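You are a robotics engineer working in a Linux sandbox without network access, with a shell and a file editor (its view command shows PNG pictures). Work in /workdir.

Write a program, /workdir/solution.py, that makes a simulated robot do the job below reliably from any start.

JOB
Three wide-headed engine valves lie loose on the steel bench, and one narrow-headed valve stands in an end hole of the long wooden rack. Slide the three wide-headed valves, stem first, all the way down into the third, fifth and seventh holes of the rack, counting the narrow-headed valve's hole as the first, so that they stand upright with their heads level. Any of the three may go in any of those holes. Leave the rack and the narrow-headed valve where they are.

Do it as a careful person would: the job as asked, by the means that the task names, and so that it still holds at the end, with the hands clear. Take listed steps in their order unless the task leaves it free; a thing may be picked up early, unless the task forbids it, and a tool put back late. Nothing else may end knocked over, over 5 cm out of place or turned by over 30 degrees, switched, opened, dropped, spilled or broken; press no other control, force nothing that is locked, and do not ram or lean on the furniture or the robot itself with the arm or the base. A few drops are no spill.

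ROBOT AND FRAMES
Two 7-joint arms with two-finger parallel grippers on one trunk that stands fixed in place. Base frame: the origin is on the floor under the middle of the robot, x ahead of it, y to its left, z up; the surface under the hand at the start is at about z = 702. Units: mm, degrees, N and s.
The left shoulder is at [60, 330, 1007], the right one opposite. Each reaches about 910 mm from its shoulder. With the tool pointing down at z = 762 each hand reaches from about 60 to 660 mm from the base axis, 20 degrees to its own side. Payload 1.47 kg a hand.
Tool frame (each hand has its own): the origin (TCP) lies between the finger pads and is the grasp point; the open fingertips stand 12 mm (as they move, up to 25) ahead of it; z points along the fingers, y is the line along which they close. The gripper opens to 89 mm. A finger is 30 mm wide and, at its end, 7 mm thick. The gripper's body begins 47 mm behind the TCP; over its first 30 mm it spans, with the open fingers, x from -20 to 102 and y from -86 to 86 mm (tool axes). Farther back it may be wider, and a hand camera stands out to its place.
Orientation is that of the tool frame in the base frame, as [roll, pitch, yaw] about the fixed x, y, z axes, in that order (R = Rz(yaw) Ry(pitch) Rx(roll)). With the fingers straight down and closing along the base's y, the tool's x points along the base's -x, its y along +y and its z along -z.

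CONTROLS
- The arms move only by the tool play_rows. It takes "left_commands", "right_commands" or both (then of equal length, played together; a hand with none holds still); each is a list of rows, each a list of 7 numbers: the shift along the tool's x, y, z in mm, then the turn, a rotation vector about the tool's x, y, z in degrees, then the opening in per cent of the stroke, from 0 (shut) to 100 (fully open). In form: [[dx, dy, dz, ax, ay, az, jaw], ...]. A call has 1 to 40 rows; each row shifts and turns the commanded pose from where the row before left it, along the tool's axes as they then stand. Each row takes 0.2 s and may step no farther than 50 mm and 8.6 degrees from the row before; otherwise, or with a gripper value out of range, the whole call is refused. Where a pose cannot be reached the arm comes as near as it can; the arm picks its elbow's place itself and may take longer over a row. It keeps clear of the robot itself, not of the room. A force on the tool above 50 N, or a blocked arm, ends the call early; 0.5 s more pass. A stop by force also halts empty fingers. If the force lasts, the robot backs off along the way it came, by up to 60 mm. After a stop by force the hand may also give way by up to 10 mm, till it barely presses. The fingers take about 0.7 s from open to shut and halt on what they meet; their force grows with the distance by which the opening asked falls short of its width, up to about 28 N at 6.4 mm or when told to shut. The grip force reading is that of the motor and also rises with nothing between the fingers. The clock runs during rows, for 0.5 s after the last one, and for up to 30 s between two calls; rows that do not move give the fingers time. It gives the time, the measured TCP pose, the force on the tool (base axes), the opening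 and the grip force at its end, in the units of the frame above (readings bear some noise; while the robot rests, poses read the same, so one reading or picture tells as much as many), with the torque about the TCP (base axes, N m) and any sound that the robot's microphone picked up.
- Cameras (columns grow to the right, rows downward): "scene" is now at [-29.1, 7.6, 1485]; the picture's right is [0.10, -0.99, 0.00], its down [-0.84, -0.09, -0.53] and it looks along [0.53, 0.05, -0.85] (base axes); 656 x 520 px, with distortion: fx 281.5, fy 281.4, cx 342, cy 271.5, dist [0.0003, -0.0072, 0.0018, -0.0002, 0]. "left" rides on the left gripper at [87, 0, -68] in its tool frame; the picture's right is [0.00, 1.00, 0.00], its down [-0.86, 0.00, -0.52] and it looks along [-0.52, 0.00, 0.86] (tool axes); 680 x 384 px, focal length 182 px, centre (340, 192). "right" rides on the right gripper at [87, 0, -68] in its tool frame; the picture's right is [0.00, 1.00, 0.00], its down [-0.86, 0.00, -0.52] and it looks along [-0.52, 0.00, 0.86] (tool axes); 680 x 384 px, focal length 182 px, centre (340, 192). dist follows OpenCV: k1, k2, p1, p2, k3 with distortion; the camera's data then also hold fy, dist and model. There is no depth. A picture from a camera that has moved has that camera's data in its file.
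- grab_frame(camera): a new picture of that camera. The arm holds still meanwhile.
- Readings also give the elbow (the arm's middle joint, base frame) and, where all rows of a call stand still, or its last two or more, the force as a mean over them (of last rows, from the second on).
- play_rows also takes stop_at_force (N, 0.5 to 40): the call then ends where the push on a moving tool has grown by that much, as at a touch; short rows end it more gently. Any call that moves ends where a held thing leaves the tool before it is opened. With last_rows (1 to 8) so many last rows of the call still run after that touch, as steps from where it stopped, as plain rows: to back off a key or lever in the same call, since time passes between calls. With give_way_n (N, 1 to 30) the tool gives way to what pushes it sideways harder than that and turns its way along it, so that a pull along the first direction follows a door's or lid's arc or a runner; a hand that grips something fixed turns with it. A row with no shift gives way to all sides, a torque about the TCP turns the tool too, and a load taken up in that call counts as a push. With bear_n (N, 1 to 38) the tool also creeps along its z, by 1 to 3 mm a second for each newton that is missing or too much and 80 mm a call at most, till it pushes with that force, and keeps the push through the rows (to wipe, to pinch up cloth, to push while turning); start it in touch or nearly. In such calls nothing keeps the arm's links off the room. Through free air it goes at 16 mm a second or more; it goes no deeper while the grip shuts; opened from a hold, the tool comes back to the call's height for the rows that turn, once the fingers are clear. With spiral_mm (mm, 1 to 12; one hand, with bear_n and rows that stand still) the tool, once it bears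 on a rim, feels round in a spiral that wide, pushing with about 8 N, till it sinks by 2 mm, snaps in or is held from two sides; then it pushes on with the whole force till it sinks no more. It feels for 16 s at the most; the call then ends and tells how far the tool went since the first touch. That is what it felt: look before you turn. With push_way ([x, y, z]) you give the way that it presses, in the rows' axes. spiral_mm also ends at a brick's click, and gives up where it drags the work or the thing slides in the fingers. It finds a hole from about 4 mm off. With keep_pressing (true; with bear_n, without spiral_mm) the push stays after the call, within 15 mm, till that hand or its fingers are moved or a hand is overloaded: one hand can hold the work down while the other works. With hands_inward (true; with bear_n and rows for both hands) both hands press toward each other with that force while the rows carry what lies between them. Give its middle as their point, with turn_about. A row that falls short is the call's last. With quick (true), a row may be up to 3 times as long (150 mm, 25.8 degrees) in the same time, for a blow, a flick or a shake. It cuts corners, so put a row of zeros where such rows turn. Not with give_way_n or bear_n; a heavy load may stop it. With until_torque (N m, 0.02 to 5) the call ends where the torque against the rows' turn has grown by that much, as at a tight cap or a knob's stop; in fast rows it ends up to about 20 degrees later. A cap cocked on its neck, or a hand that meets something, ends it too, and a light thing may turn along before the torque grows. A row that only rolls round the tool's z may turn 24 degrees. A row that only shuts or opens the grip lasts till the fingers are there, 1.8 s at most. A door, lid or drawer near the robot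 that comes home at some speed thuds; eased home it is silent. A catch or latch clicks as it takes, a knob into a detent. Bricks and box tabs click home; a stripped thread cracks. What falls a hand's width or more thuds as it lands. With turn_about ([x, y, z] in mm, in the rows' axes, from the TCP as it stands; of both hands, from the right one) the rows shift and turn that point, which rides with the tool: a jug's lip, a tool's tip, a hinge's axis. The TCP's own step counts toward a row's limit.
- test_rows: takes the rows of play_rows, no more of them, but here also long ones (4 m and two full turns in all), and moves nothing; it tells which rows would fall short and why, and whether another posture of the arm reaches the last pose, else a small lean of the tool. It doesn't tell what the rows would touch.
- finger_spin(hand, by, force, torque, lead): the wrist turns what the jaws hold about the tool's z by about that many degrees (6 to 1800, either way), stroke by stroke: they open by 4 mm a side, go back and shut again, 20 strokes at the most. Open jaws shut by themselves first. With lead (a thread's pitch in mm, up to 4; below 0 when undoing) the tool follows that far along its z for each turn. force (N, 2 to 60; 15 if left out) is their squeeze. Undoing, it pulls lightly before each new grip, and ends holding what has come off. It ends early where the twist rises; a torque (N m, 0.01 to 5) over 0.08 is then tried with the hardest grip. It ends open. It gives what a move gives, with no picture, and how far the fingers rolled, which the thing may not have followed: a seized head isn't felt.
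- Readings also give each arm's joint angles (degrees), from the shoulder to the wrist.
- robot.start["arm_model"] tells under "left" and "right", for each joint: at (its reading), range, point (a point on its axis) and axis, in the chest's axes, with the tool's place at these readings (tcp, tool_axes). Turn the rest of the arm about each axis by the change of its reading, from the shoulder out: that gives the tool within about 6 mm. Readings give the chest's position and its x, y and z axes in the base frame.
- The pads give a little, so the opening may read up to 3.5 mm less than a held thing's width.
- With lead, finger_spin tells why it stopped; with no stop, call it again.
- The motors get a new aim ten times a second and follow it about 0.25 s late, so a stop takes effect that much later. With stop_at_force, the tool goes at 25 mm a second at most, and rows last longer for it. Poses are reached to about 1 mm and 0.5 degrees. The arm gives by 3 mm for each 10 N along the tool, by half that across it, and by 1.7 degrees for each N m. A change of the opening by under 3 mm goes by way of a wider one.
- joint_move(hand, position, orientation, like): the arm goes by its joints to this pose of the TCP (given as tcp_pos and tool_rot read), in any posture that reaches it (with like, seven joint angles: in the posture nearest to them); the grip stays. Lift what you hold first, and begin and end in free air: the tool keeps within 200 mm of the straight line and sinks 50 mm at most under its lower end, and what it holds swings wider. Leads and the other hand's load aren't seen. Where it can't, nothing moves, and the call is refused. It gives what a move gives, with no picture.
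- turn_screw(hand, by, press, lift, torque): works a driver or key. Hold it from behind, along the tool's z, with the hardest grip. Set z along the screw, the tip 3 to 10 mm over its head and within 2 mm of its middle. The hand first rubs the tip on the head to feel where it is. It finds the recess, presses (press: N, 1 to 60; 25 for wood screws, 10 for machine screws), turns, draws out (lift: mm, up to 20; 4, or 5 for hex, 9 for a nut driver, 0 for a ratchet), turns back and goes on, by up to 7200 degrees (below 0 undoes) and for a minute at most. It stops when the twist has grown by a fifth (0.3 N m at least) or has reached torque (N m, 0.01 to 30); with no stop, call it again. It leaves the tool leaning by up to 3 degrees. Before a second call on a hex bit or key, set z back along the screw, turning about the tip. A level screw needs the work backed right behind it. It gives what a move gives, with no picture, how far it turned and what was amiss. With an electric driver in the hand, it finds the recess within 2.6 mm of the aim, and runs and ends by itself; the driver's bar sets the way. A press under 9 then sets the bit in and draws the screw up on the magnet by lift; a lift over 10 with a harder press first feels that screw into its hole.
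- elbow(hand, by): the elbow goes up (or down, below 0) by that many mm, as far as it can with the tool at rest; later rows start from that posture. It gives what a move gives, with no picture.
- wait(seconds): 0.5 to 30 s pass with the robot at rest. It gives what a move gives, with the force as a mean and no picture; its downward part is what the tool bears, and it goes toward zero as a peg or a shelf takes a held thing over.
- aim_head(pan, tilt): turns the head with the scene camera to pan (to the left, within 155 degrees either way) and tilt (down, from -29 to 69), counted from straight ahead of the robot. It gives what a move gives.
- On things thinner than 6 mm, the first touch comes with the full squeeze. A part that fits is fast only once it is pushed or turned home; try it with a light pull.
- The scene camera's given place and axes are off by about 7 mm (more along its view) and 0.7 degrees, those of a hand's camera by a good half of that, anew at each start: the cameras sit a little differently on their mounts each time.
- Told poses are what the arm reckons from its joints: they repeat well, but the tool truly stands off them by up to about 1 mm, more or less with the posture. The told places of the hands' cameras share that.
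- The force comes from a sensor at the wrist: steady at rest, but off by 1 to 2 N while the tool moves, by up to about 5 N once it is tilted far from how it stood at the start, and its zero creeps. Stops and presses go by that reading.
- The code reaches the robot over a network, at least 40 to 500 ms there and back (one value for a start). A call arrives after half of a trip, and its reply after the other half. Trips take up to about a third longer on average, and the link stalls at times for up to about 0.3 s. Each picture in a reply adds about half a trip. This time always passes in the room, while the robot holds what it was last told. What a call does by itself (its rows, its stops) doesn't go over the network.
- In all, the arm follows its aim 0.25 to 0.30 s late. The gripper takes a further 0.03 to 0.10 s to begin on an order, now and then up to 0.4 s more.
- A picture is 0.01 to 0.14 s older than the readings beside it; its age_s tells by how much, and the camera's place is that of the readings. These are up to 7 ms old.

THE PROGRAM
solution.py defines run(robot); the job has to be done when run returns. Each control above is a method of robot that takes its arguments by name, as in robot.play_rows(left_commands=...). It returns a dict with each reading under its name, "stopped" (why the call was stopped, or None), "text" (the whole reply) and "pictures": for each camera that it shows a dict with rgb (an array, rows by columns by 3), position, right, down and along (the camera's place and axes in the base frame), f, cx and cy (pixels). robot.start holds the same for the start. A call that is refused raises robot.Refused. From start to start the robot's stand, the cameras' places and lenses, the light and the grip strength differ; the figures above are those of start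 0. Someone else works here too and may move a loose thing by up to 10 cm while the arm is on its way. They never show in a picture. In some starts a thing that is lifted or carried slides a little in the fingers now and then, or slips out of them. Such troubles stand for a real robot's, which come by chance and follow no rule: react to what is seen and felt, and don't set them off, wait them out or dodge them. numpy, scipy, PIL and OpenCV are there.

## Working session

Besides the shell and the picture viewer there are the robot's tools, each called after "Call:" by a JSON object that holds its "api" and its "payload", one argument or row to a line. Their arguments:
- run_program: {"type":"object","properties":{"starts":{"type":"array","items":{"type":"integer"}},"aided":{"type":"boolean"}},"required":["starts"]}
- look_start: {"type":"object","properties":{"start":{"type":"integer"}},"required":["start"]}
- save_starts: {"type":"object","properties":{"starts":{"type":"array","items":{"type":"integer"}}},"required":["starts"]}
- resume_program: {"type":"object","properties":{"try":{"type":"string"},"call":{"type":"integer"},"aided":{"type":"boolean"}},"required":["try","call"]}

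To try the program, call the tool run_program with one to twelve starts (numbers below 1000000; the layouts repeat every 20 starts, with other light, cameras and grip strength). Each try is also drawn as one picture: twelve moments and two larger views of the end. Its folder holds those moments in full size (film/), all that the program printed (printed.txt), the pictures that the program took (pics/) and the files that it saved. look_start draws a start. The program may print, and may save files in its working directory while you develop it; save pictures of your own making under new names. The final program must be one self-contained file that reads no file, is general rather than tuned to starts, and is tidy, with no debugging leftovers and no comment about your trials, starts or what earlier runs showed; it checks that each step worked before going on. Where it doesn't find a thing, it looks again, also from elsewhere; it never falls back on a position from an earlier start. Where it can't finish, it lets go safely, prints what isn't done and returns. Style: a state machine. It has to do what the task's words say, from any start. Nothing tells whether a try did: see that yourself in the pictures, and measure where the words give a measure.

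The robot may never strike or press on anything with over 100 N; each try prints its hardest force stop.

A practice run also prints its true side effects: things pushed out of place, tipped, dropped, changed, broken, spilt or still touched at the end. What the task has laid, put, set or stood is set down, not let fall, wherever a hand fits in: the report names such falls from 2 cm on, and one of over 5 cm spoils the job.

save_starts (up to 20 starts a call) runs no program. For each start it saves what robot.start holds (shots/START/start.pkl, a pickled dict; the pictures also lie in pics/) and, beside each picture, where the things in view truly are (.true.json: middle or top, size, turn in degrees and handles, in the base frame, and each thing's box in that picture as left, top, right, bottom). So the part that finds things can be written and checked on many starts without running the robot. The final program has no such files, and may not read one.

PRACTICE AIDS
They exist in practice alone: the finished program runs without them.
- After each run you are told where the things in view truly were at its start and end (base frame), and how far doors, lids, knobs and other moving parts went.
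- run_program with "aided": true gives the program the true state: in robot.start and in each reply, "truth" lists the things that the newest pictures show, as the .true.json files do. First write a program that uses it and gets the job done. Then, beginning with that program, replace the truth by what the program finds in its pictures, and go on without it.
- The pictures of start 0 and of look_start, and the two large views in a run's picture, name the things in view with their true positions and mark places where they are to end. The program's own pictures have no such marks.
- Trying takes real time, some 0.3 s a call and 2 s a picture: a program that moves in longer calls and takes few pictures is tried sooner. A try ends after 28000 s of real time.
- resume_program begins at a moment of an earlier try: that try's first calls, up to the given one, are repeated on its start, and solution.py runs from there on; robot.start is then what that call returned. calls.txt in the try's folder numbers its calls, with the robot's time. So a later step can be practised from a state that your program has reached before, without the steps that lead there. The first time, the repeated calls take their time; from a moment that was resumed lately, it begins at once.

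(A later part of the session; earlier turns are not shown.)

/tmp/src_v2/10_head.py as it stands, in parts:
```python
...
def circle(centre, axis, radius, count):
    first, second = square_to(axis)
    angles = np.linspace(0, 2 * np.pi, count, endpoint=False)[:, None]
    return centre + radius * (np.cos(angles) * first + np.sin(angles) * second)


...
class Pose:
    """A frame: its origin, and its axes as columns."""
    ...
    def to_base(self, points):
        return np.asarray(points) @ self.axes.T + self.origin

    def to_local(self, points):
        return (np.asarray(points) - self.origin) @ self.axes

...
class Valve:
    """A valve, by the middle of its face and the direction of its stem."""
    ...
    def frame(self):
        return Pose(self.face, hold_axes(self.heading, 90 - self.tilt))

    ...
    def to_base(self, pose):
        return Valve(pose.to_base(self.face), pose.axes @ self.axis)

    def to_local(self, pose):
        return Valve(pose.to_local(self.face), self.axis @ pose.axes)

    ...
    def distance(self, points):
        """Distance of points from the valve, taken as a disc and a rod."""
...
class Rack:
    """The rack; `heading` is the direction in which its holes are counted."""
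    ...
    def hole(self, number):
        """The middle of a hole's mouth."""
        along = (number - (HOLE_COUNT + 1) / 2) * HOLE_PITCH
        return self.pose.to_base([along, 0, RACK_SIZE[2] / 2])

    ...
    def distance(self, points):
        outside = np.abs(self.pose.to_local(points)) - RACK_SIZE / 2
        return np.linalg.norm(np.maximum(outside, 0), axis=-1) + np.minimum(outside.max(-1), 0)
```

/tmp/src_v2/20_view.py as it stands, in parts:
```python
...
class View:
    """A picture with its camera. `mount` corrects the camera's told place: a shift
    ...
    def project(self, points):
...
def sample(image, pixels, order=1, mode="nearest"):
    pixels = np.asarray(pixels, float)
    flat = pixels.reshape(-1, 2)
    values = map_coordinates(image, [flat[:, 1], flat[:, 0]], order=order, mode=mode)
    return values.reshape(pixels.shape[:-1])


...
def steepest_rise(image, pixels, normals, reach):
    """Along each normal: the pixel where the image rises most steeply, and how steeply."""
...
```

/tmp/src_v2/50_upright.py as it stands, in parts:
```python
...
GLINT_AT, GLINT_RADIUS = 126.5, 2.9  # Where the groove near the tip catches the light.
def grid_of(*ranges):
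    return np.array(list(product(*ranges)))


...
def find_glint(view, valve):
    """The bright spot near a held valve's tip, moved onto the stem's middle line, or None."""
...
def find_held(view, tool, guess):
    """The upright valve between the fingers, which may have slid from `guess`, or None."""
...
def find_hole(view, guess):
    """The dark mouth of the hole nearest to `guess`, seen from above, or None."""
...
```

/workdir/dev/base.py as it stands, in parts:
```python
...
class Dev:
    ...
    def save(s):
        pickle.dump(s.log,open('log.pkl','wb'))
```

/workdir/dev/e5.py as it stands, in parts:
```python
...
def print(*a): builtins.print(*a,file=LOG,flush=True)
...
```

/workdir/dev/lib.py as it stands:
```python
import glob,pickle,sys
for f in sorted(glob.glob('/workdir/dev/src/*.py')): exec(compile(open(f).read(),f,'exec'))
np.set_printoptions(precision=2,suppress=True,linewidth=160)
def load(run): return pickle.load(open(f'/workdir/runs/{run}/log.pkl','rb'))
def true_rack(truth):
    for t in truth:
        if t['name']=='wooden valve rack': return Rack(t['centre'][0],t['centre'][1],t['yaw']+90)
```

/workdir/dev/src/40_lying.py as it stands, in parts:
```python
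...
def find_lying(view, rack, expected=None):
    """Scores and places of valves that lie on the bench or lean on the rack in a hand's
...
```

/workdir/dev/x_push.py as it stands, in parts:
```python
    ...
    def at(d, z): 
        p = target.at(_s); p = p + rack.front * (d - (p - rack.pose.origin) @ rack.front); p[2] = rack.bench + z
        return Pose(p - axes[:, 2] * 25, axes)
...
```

View /tmp/o.png

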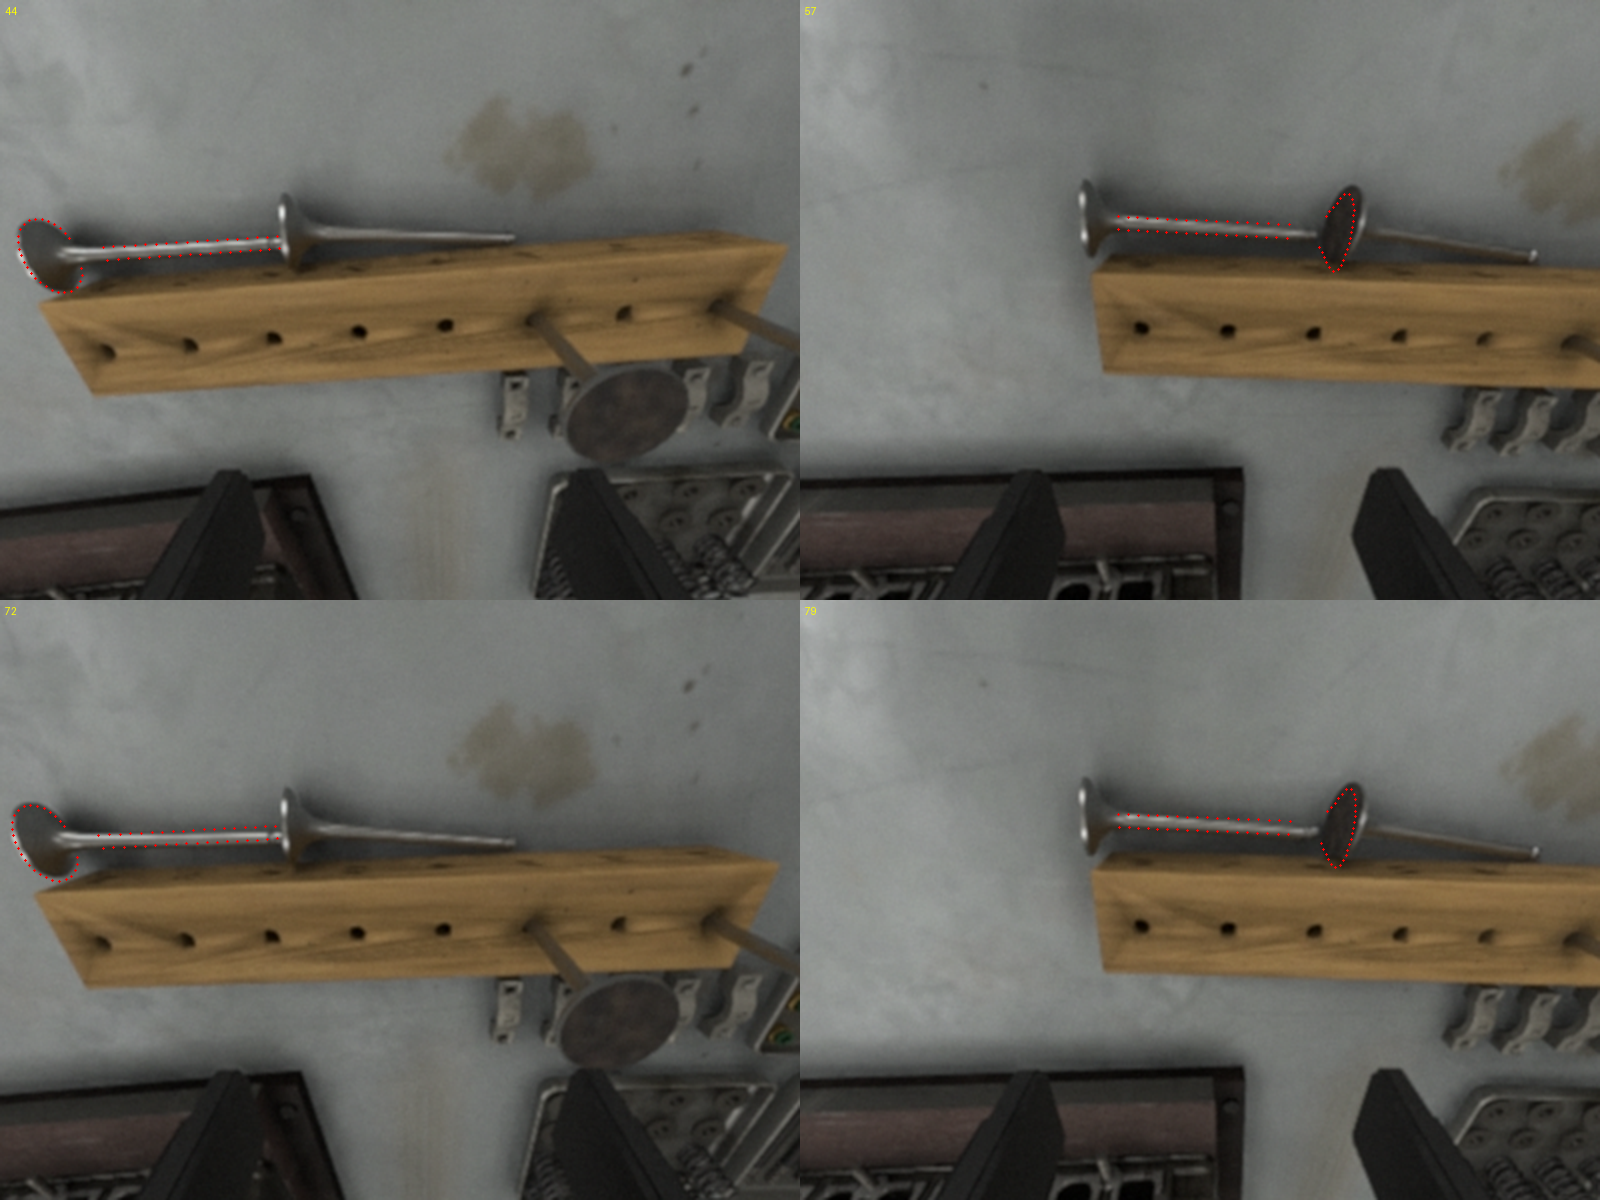

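```bash
cd /workdir/dev && cat > v_held.py <<'E'
exec(open('/workdir/dev/lib.py').read())
from PIL import Image, ImageDraw
run=sys.argv[1]; P=load(run); ims=[]
for i in map(int,sys.argv[2:]):
    p=P[i]; c=p['cam']; v=View(p['pic'],p['mount'],p['state'][c+'_opening']); r=Rack(*p['rack'])
    tool=Pose(np.array(p['state'][c+'_tcp_pos']),Rotation.from_euler('xyz',p['state'][c+'_tool_rot'],degrees=True).as_matrix())
    g=Valve(*p['held']).to_base(tool); f=find_held(v,tool,g); h=find_hole(v,r.hole(p['number']))
    t=[(t['centre'],t['tilt']) for t in (p['reply'].get('truth') or []) if t['name']=='inlet valve' and t['centre'][2]>760]
    print(i,p['tag'],'guess',g.middle,round(g.tilt,1),'found',f and (f.middle,round(f.tilt,1)),'hole',h,'true',t)
    im=Image.fromarray(p['pic']['rgb']).crop((240,40,440,300)).resize((400,520),Image.LANCZOS); d=ImageDraw.Draw(im)
    for x,col in ((g,'yellow'),(f,'red')):
        if x:
            for q in v.project(np.vstack([circle(x.face,x.axis,19,24),x.tip])): a,b=(q[0]-240+.5)*2,(q[1]-40+.5)*2; d.ellipse((a-1,b-1,a+1,b+1),fill=col)
    d.text((5,5),str(i),fill='yellow'); ims.append(im)
W=Image.new('RGB',(1600,520*((len(ims)+3)//4)))
for k,im in enumerate(ims): W.paste(im,(k%4*400,k//4*520))
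W.save('/tmp/o.png')
E
python3 v_held.py 018_start3 22 24 25 26 27 28 29 31
```

```text
22 align guess [479.66  18.86 842.55] 0.2 found (array([479.55,  18.64, 842.58]), np.float64(0.2)) hole [479.6   18.45 751.82] true [([479.0, 19.0, 843.0], 1)]
24 release guess [479.85  18.95 775.8 ] 0.6 found None hole None true [([477.0, 19.0, 776.0], 4)]
25 align guess [476.88  19.69 842.11] 3.6 found (array([476.6 ,  18.35, 842.19]), np.float64(3.1)) hole [479.51  18.43 751.82] true [([477.0, 19.0, 842.0], 4)]
26 align guess [480.13  18.68 842.78] 0.2 found (array([480.42,  17.81, 842.94]), np.float64(0.7)) hole [479.74  18.67 751.82] true [([480.0, 19.0, 843.0], 1)]
27 align guess [479.41  18.87 841.65] 0.2 found (array([479.01,  19.92, 841.49]), np.float64(0.7)) hole [479.58  18.58 751.82] true [([479.0, 20.0, 842.0], 1)]
28 align guess [480.11  18.36 842.78] 0.2 found (array([480.2 ,  17.47, 843.01]), np.float64(0.7)) hole [479.76  18.62 751.82] true [([480.0, 19.0, 843.0], 1)]
29 align guess [478.99  18.75 842.31] 0.2 found (array([478.86,  19.44, 842.28]), np.float64(0.7)) hole [479.65  18.4  751.82] true [([479.0, 20.0, 842.0], 1)]
31 align guess [479.77  18.7  841.91] 0.2 found (array([479.98,  19.46, 841.82]), np.float64(0.7)) hole [479.87  18.57 751.82] true [([480.0, 20.0, 842.0], 1)]
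```

View /tmp/o.png

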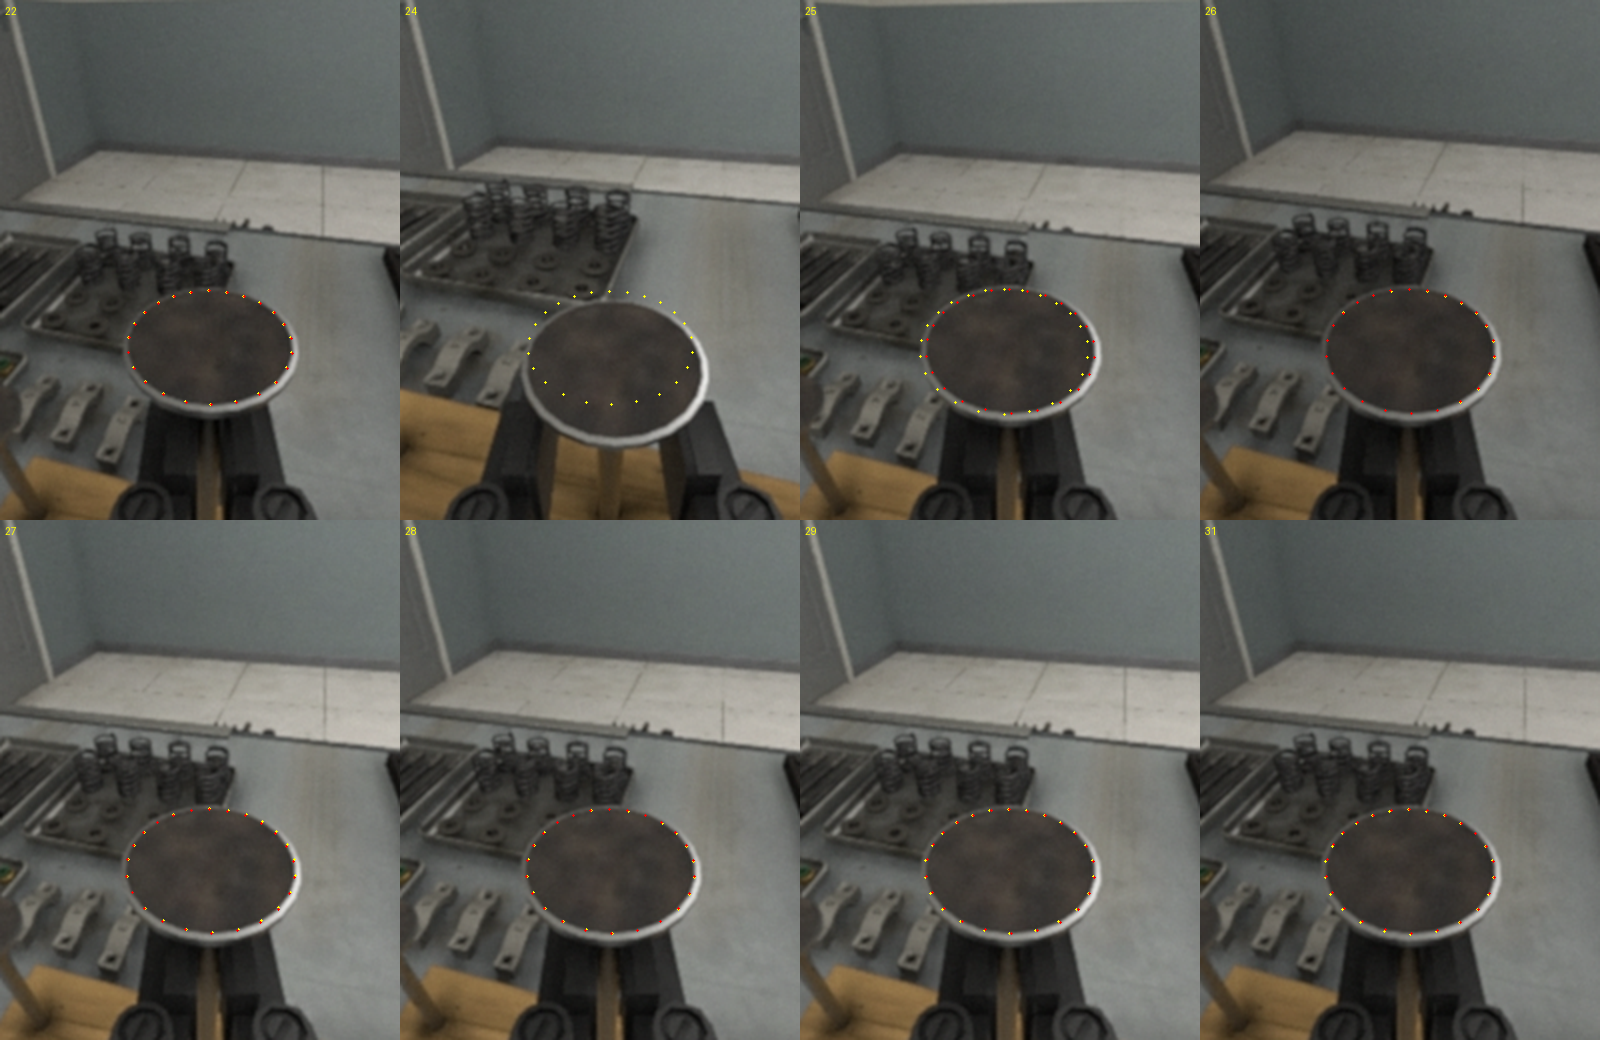

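```bash
cd /workdir/dev && cat > v_tip.py <<'E'
exec(open('/workdir/dev/lib.py').read())
from PIL import Image, ImageDraw
run=sys.argv[1]; P=load(run); ims=[]
for i in map(int,sys.argv[2:]):
    p=P[i]; c=p['cam']; v=View(p['pic'],p['mount'],p['state'][c+'_opening']); r=Rack(*p['rack'])
    tool=Pose(np.array(p['state'][c+'_tcp_pos']),Rotation.from_euler('xyz',p['state'][c+'_tool_rot'],degrees=True).as_matrix())
    g=Valve(*p['held']).to_base(tool); f=find_held(v,tool,g); h=find_hole(v,r.hole(p['number']))
    gl=find_glint(v,f or g); print(i,gl,f and f.to_local(tool).tip)
    x0,y0=325,315; S=10
    im=Image.fromarray(p['pic']['rgb']).crop((x0,y0,x0+40,y0+45)).resize((400,450),Image.NEAREST); d=ImageDraw.Draw(im)
    for q,col in ((gl,'red'),(None if h is None else v.project(h),'cyan')):
        if q is not None: a,b=(q[0]-x0+.5)*S,(q[1]-y0+.5)*S; d.ellipse((a-2,b-2,a+2,b+2),fill=col)
    d.text((5,5),str(i),fill='yellow'); ims.append(im)
W=Image.new('RGB',(1600,450*((len(ims)+3)//4)))
for k,im in enumerate(ims): W.paste(im,(k%4*400,k//4*450))
W.save('/tmp/o.png')
E
python3 v_tip.py 018_start3 22 25 26 27
```

```text
22 [342.75 315.86] [-95.39   1.86  21.5 ]
25 [341.49 310.25] [-93.75   0.99  25.56]
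26 [343.68 310.32] [-93.58   2.88  25.62]
27 [341.46 310.3 ] [-93.77   0.75  25.5 ]
```

View /tmp/o.png

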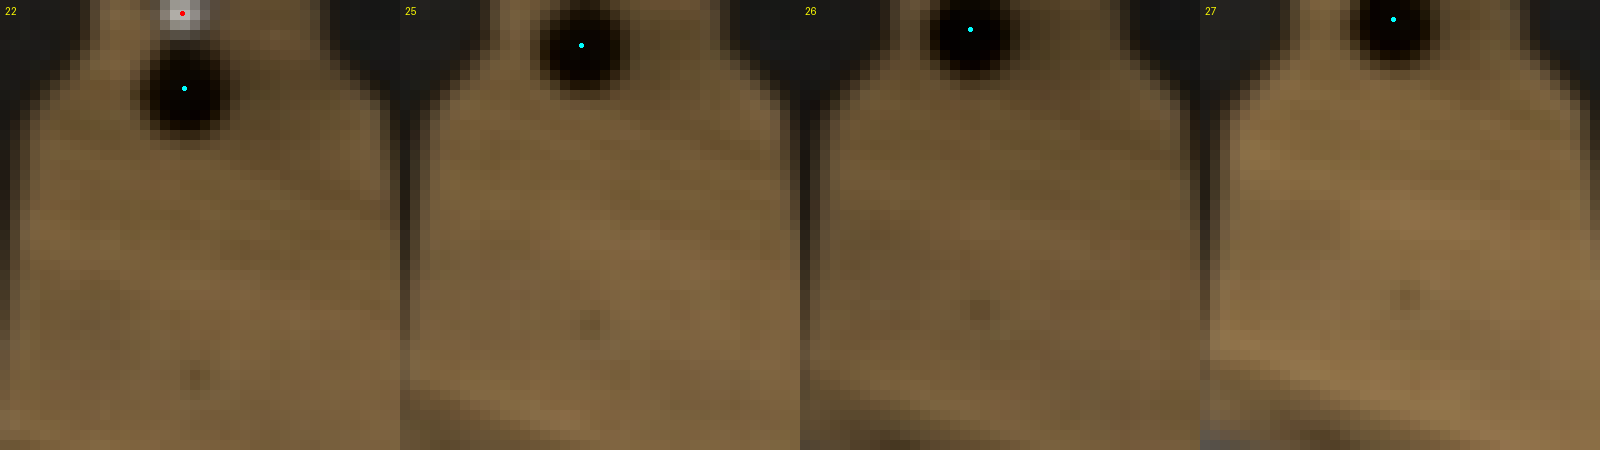

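```bash
cd /workdir/dev && sed -i 's/x0,y0=325,315/x0,y0=323,285/' v_tip.py && python3 v_tip.py 018_start3 22 25 26 27
```

```text
22 [342.75 315.86] [-95.39   1.86  21.5 ]
25 [341.49 310.25] [-93.75   0.99  25.56]
26 [343.68 310.32] [-93.58   2.88  25.62]
27 [341.46 310.3 ] [-93.77   0.75  25.5 ]
```

View /tmp/o.png

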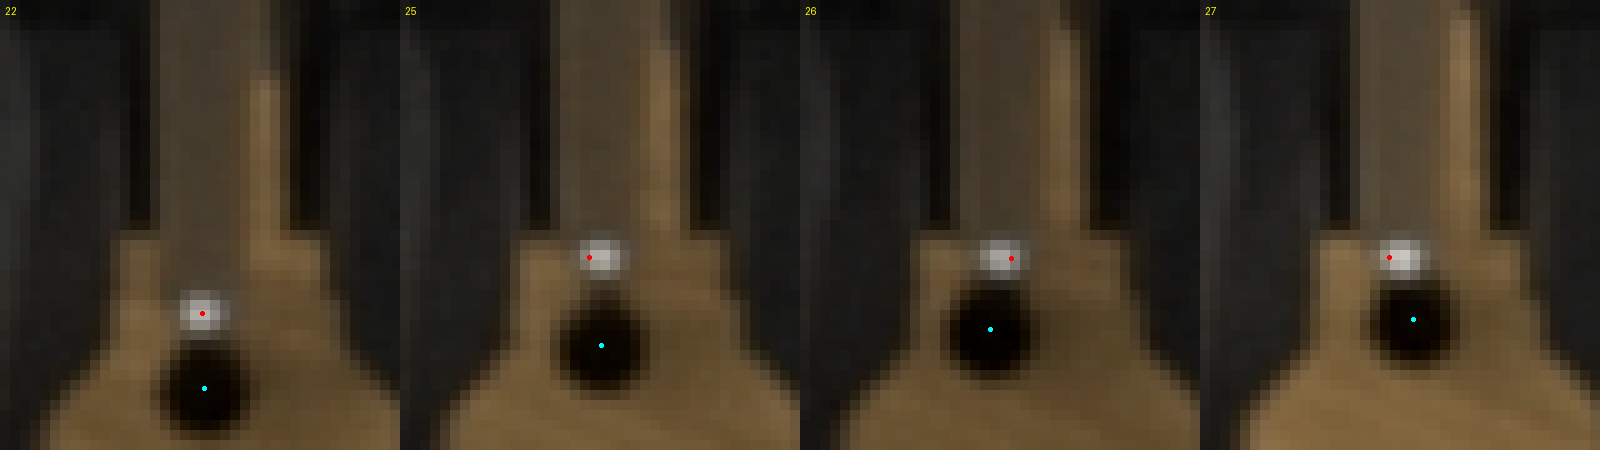

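```bash
cd /workdir/dev && cat > /tmp/g.py <<'E'
exec(open('/workdir/dev/lib.py').read())
import os
def parts(view, valve):
    window = np.round(view.project(valve.at(GLINT_AT))) + grid_of(range(-2, 3), range(-28, 19))
    around = np.array([(-2.5, 0), (2.5, 0), (-2, -2), (2, -2), (0, -3), (0, -6)])
    contrast = sample(view.grey, window) - sample(view.grey, window[:, None] + around).max(axis=1)
    if contrast.max() < 0.12 * np.median(view.grey): return None
    spot = window[contrast.argmax()] + grid_of(range(-2, 3), range(-2, 2))
    brightness = sample(view.grey, spot)
    weight = np.maximum(brightness - (brightness.max() + brightness.min()) / 2, 0)
    glint = weight @ spot / weight.sum()
    stem = glint - np.outer(range(3, 9), (0, 1))
    sides = [steepest_rise(view.rgb[..., 0], stem + (4 * side, 0), np.tile((side, 0), (len(stem), 1)), 2.5) for side in (-1, 1)]
    return glint, np.median(sides[0][0][:, 0] + sides[1][0][:, 0]) / 2, [np.median(s[1]) for s in sides], np.median(sides[1][0][:,0]-sides[0][0][:,0])
for d in sorted(glob.glob('/workdir/runs/*_start*')):
    run=os.path.basename(d)
    if int(run[:3]) not in (8,10,12,16,18) or not os.path.exists(d+'/log.pkl'): continue
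    R={}
    for p in load(run):
        if p['tag']!='align' or not p.get('held'): continue
        c=p['cam']; v=View(p['pic'],p['mount'],p['state'][c+'_opening'])
        tool=Pose(np.array(p['state'][c+'_tcp_pos']),Rotation.from_euler('xyz',p['state'][c+'_tool_rot'],degrees=True).as_matrix())
        q=parts(v,Valve(*p['held']).to_base(tool))
        if q: R.setdefault(c,[]).append((q[0][0],q[0][1],q[1]-q[0][0],min(q[2]),q[3]))
    for c,r in R.items():
        r=np.array(r); print(run,c,len(r),'x %.1f±%.2f'%(r[:,0].mean(),r[:,0].std()),'rows %d-%d'%(r[:,1].min(),r[:,1].max()),'corr',' '.join('%.1f(%d)'%(a,b) for a,b in r[:7,2:4]))
E
python3 /tmp/g.py
```

```text
008_start1 right 6 x 342.0±0.34 rows 307-308 corr 0.9(44) 1.0(35) 0.3(13) 0.4(10) 0.2(22) 0.3(28)
008_start4 right 6 x 337.9±0.08 rows 304-304 corr 0.3(24) 0.3(23) 0.2(11) 0.2(16) 0.4(18) 0.3(18)
010_start0 left 4 x 341.5±0.03 rows 310-310 corr -0.8(34) -0.8(39) -1.2(18) -1.2(15)
010_start0 right 3 x 337.5±0.00 rows 309-309 corr 0.2(38) 0.2(32) 0.2(43)
010_start2 left 4 x 341.7±0.04 rows 306-307 corr -1.0(18) -1.0(23) -1.4(10) -1.5(11)
010_start2 right 5 x 339.3±0.03 rows 312-317 corr 0.1(26) 0.0(24) 0.1(23) -0.0(16) 0.1(32)
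010_start5 left 4 x 340.5±0.07 rows 303-303 corr -1.6(32) -1.6(22) -2.0(9) -1.9(8)
010_start5 right 2 x 338.2±0.01 rows 317-317 corr -0.1(26) -0.3(22)
010_start7 right 5 x 337.1±0.16 rows 293-307 corr -0.4(12) -0.3(12) -0.3(14) 0.3(19) 0.2(16)
010_start7 left 2 x 340.9±0.01 rows 307-307 corr -1.1(30) -1.1(31)
010_start8 left 4 x 336.6±0.02 rows 305-308 corr -1.0(38) -1.0(37) -1.2(15) -1.0(20)
010_start8 right 2 x 341.9±0.01 rows 312-312 corr 0.2(32) 0.3(34)
010_start9 left 5 x 339.9±0.05 rows 308-308 corr -1.3(39) -1.3(42) -1.1(42) -1.5(26) -1.4(20)
012_start3 right 2 x 342.6±0.01 rows 316-316 corr -0.0(9) 0.1(16)
012_start6 left 2 x 340.7±0.04 rows 281-281 corr -0.6(54) -0.5(50)
012_start6 right 4 x 340.4±0.11 rows 302-308 corr -0.0(42) 0.0(42) 0.2(37) 0.2(39)
012_start8 left 6 x 336.4±0.24 rows 284-303 corr -1.5(0) -1.5(0) 0.3(18) 0.3(17) -0.9(26) -0.9(15)
016_start1 right 6 x 342.2±0.05 rows 307-308 corr 0.1(33) 0.2(29) 0.2(24) 0.2(19) 0.2(16) 0.2(16)
016_start1 left 4 x 340.2±0.02 rows 301-301 corr -1.2(38) -1.2(41) -1.2(39) -1.2(42)
016_start3 left 6 x 340.8±0.10 rows 313-316 corr -1.0(23) -1.1(19) -1.4(10) -1.6(9) -1.5(17) -1.6(10)
016_start3 right 3 x 342.6±0.01 rows 308-308 corr 1.0(1) 1.0(1) 1.0(1)
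016_start6 left 5 x 342.0±0.03 rows 306-306 corr -1.5(31) -1.6(17) -1.4(23) -1.4(28) -1.4(22)
018_start3 right 11 x 342.7±0.03 rows 310-316 corr 0.1(18) 0.1(16) -1.1(0) 1.0(4) -1.2(0) 1.0(2) -1.3(0)
```

```bash
cd /workdir/dev && sed -i "s/'corr',.*/'width',np.round(np.percentile(r[:,4],[10,50,90]),1))/; s/not in (8,10,12,16,18)/not in (10,16)/" /tmp/g.py && python3 /tmp/g.py; cat > /tmp/lean.py <<'E'
exec(open('/workdir/dev/lib.py').read())
from multiprocessing import Pool
S=pickle.load(open('/workdir/dev/loose.pkl','rb'))
S=[s for s in S if any(t<75 for c,t in s['valves'])]
def one(s):
    v=View(s['pic'],s['mount'],s['opening']); rack=Rack(*s['rack']); out=[]
    for sc,f in find_lying(v,rack):
        for c,t in s['valves']:
            if t<75 and np.linalg.norm(f.middle-c)<25:
                low=f.face+20*f.frame.axes[:,2]
                out.append((s['run'],s['i'],t,round(f.tilt),round(f.heading),round(float(sc),2),round(np.linalg.norm(f.middle-c)),'low out by',round(rack.distance(np.append(low[:2],727)),1),'z',round(low[2]-rack.top)))
    return out
if __name__=='__main__':
    print(len(S)); R=sum(Pool(2).map(one,S[::2]),[])
    for r in R: print(*r)
E
python3 /tmp/lean.py
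```

```text
010_start0 left 4 x 341.5±0.03 rows 310-310 width [7.4 7.9 8.2]
010_start0 right 3 x 337.5±0.00 rows 309-309 width [8.1 8.1 8.1]
010_start2 left 4 x 341.7±0.04 rows 306-307 width [7.9 8.1 8.2]
010_start2 right 5 x 339.3±0.03 rows 312-317 width [8.1 8.4 8.5]
010_start5 left 4 x 340.5±0.07 rows 303-303 width [8.1 8.4 8.6]
010_start5 right 2 x 338.2±0.01 rows 317-317 width [8.6 8.6 8.6]
010_start7 right 5 x 337.1±0.16 rows 293-307 width [6.2 6.5 7.9]
010_start7 left 2 x 340.9±0.01 rows 307-307 width [8.6 8.6 8.6]
010_start8 left 4 x 336.6±0.02 rows 305-308 width [8.1 8.3 8.3]
010_start8 right 2 x 341.9±0.01 rows 312-312 width [8.3 8.4 8.4]
010_start9 left 5 x 339.9±0.05 rows 308-308 width [8.  8.1 8.4]
016_start1 right 6 x 342.2±0.05 rows 307-308 width [8.2 8.3 8.3]
016_start1 left 4 x 340.2±0.02 rows 301-301 width [8.7 8.7 8.7]
016_start3 left 6 x 340.8±0.10 rows 313-316 width [7.6 8.1 8.2]
016_start3 right 3 x 342.6±0.01 rows 308-308 width [5.7 5.8 5.8]
016_start6 left 5 x 342.0±0.03 rows 306-306 width [7.9 8.1 8.3]
76
011_start3 86 60 60 174 0.98 3 low out by -23.9 z 1
011_start3 88 60 60 174 0.9 4 low out by -23.9 z 1
011_start3 90 60 60 173 0.77 4 low out by -23.9 z 1
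011_start3 135 60 60 175 0.76 4 low out by -24.2 z 1
011_start3 137 60 60 172 0.91 5 low out by -23.5 z 1
011_start3 139 60 60 175 0.74 4 low out by -24.4 z 1
011_start6 10 60 60 -170 0.96 2 low out by -7.0 z 1
011_start6 13 60 60 -171 0.85 2 low out by -6.0 z 1
011_start6 17 60 60 -170 0.76 2 low out by -5.7 z 1
011_start6 27 60 60 -171 0.98 1 low out by -7.5 z 1
011_start6 29 60 60 -171 0.64 1 low out by -7.4 z 1
011_start6 33 60 60 -171 0.95 1 low out by -8.2 z 1
011_start6 35 60 60 -168 0.73 4 low out by -8.9 z 1
011_start6 51 60 60 -170 0.82 2 low out by -7.7 z 1
011_start6 78 60 60 -172 0.66 1 low out by -9.1 z 1
011_start6 92 60 60 -170 1.0 2 low out by -9.5 z 1
011_start6 94 60 60 -169 0.99 4 low out by -8.4 z 1
011_start6 96 60 60 -171 0.66 2 low out by -9.7 z 1
011_start6 113 60 60 -170 0.99 2 low out by -9.9 z 1
011_start6 123 60 60 -169 0.7 4 low out by -10.1 z 1
011_start6 150 60 60 -172 0.84 3 low out by -10.3 z 1
011_start6 162 60 60 -171 0.67 2 low out by -10.4 z 1
012_start6 35 60 60 -168 0.97 3 low out by -23.9 z 1
012_start6 37 60 60 -166 0.86 6 low out by -23.9 z 1
012_start6 39 60 60 -167 0.79 3 low out by -23.9 z 1
012_start6 50 60 48 -170 0.75 21 low out by -11.6 z 25
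012_start6 58 60 60 -171 0.78 1 low out by -24.9 z 1
012_start6 60 60 60 -168 0.91 3 low out by -24.9 z 1
012_start6 69 60 60 -170 0.81 2 low out by -23.7 z 1
012_start8 41 60 60 161 1.0 2 low out by -8.3 z 1
012_start8 43 60 60 162 0.99 4 low out by -9.2 z 1
012_start8 45 60 60 160 0.66 1 low out by -7.0 z 1
```

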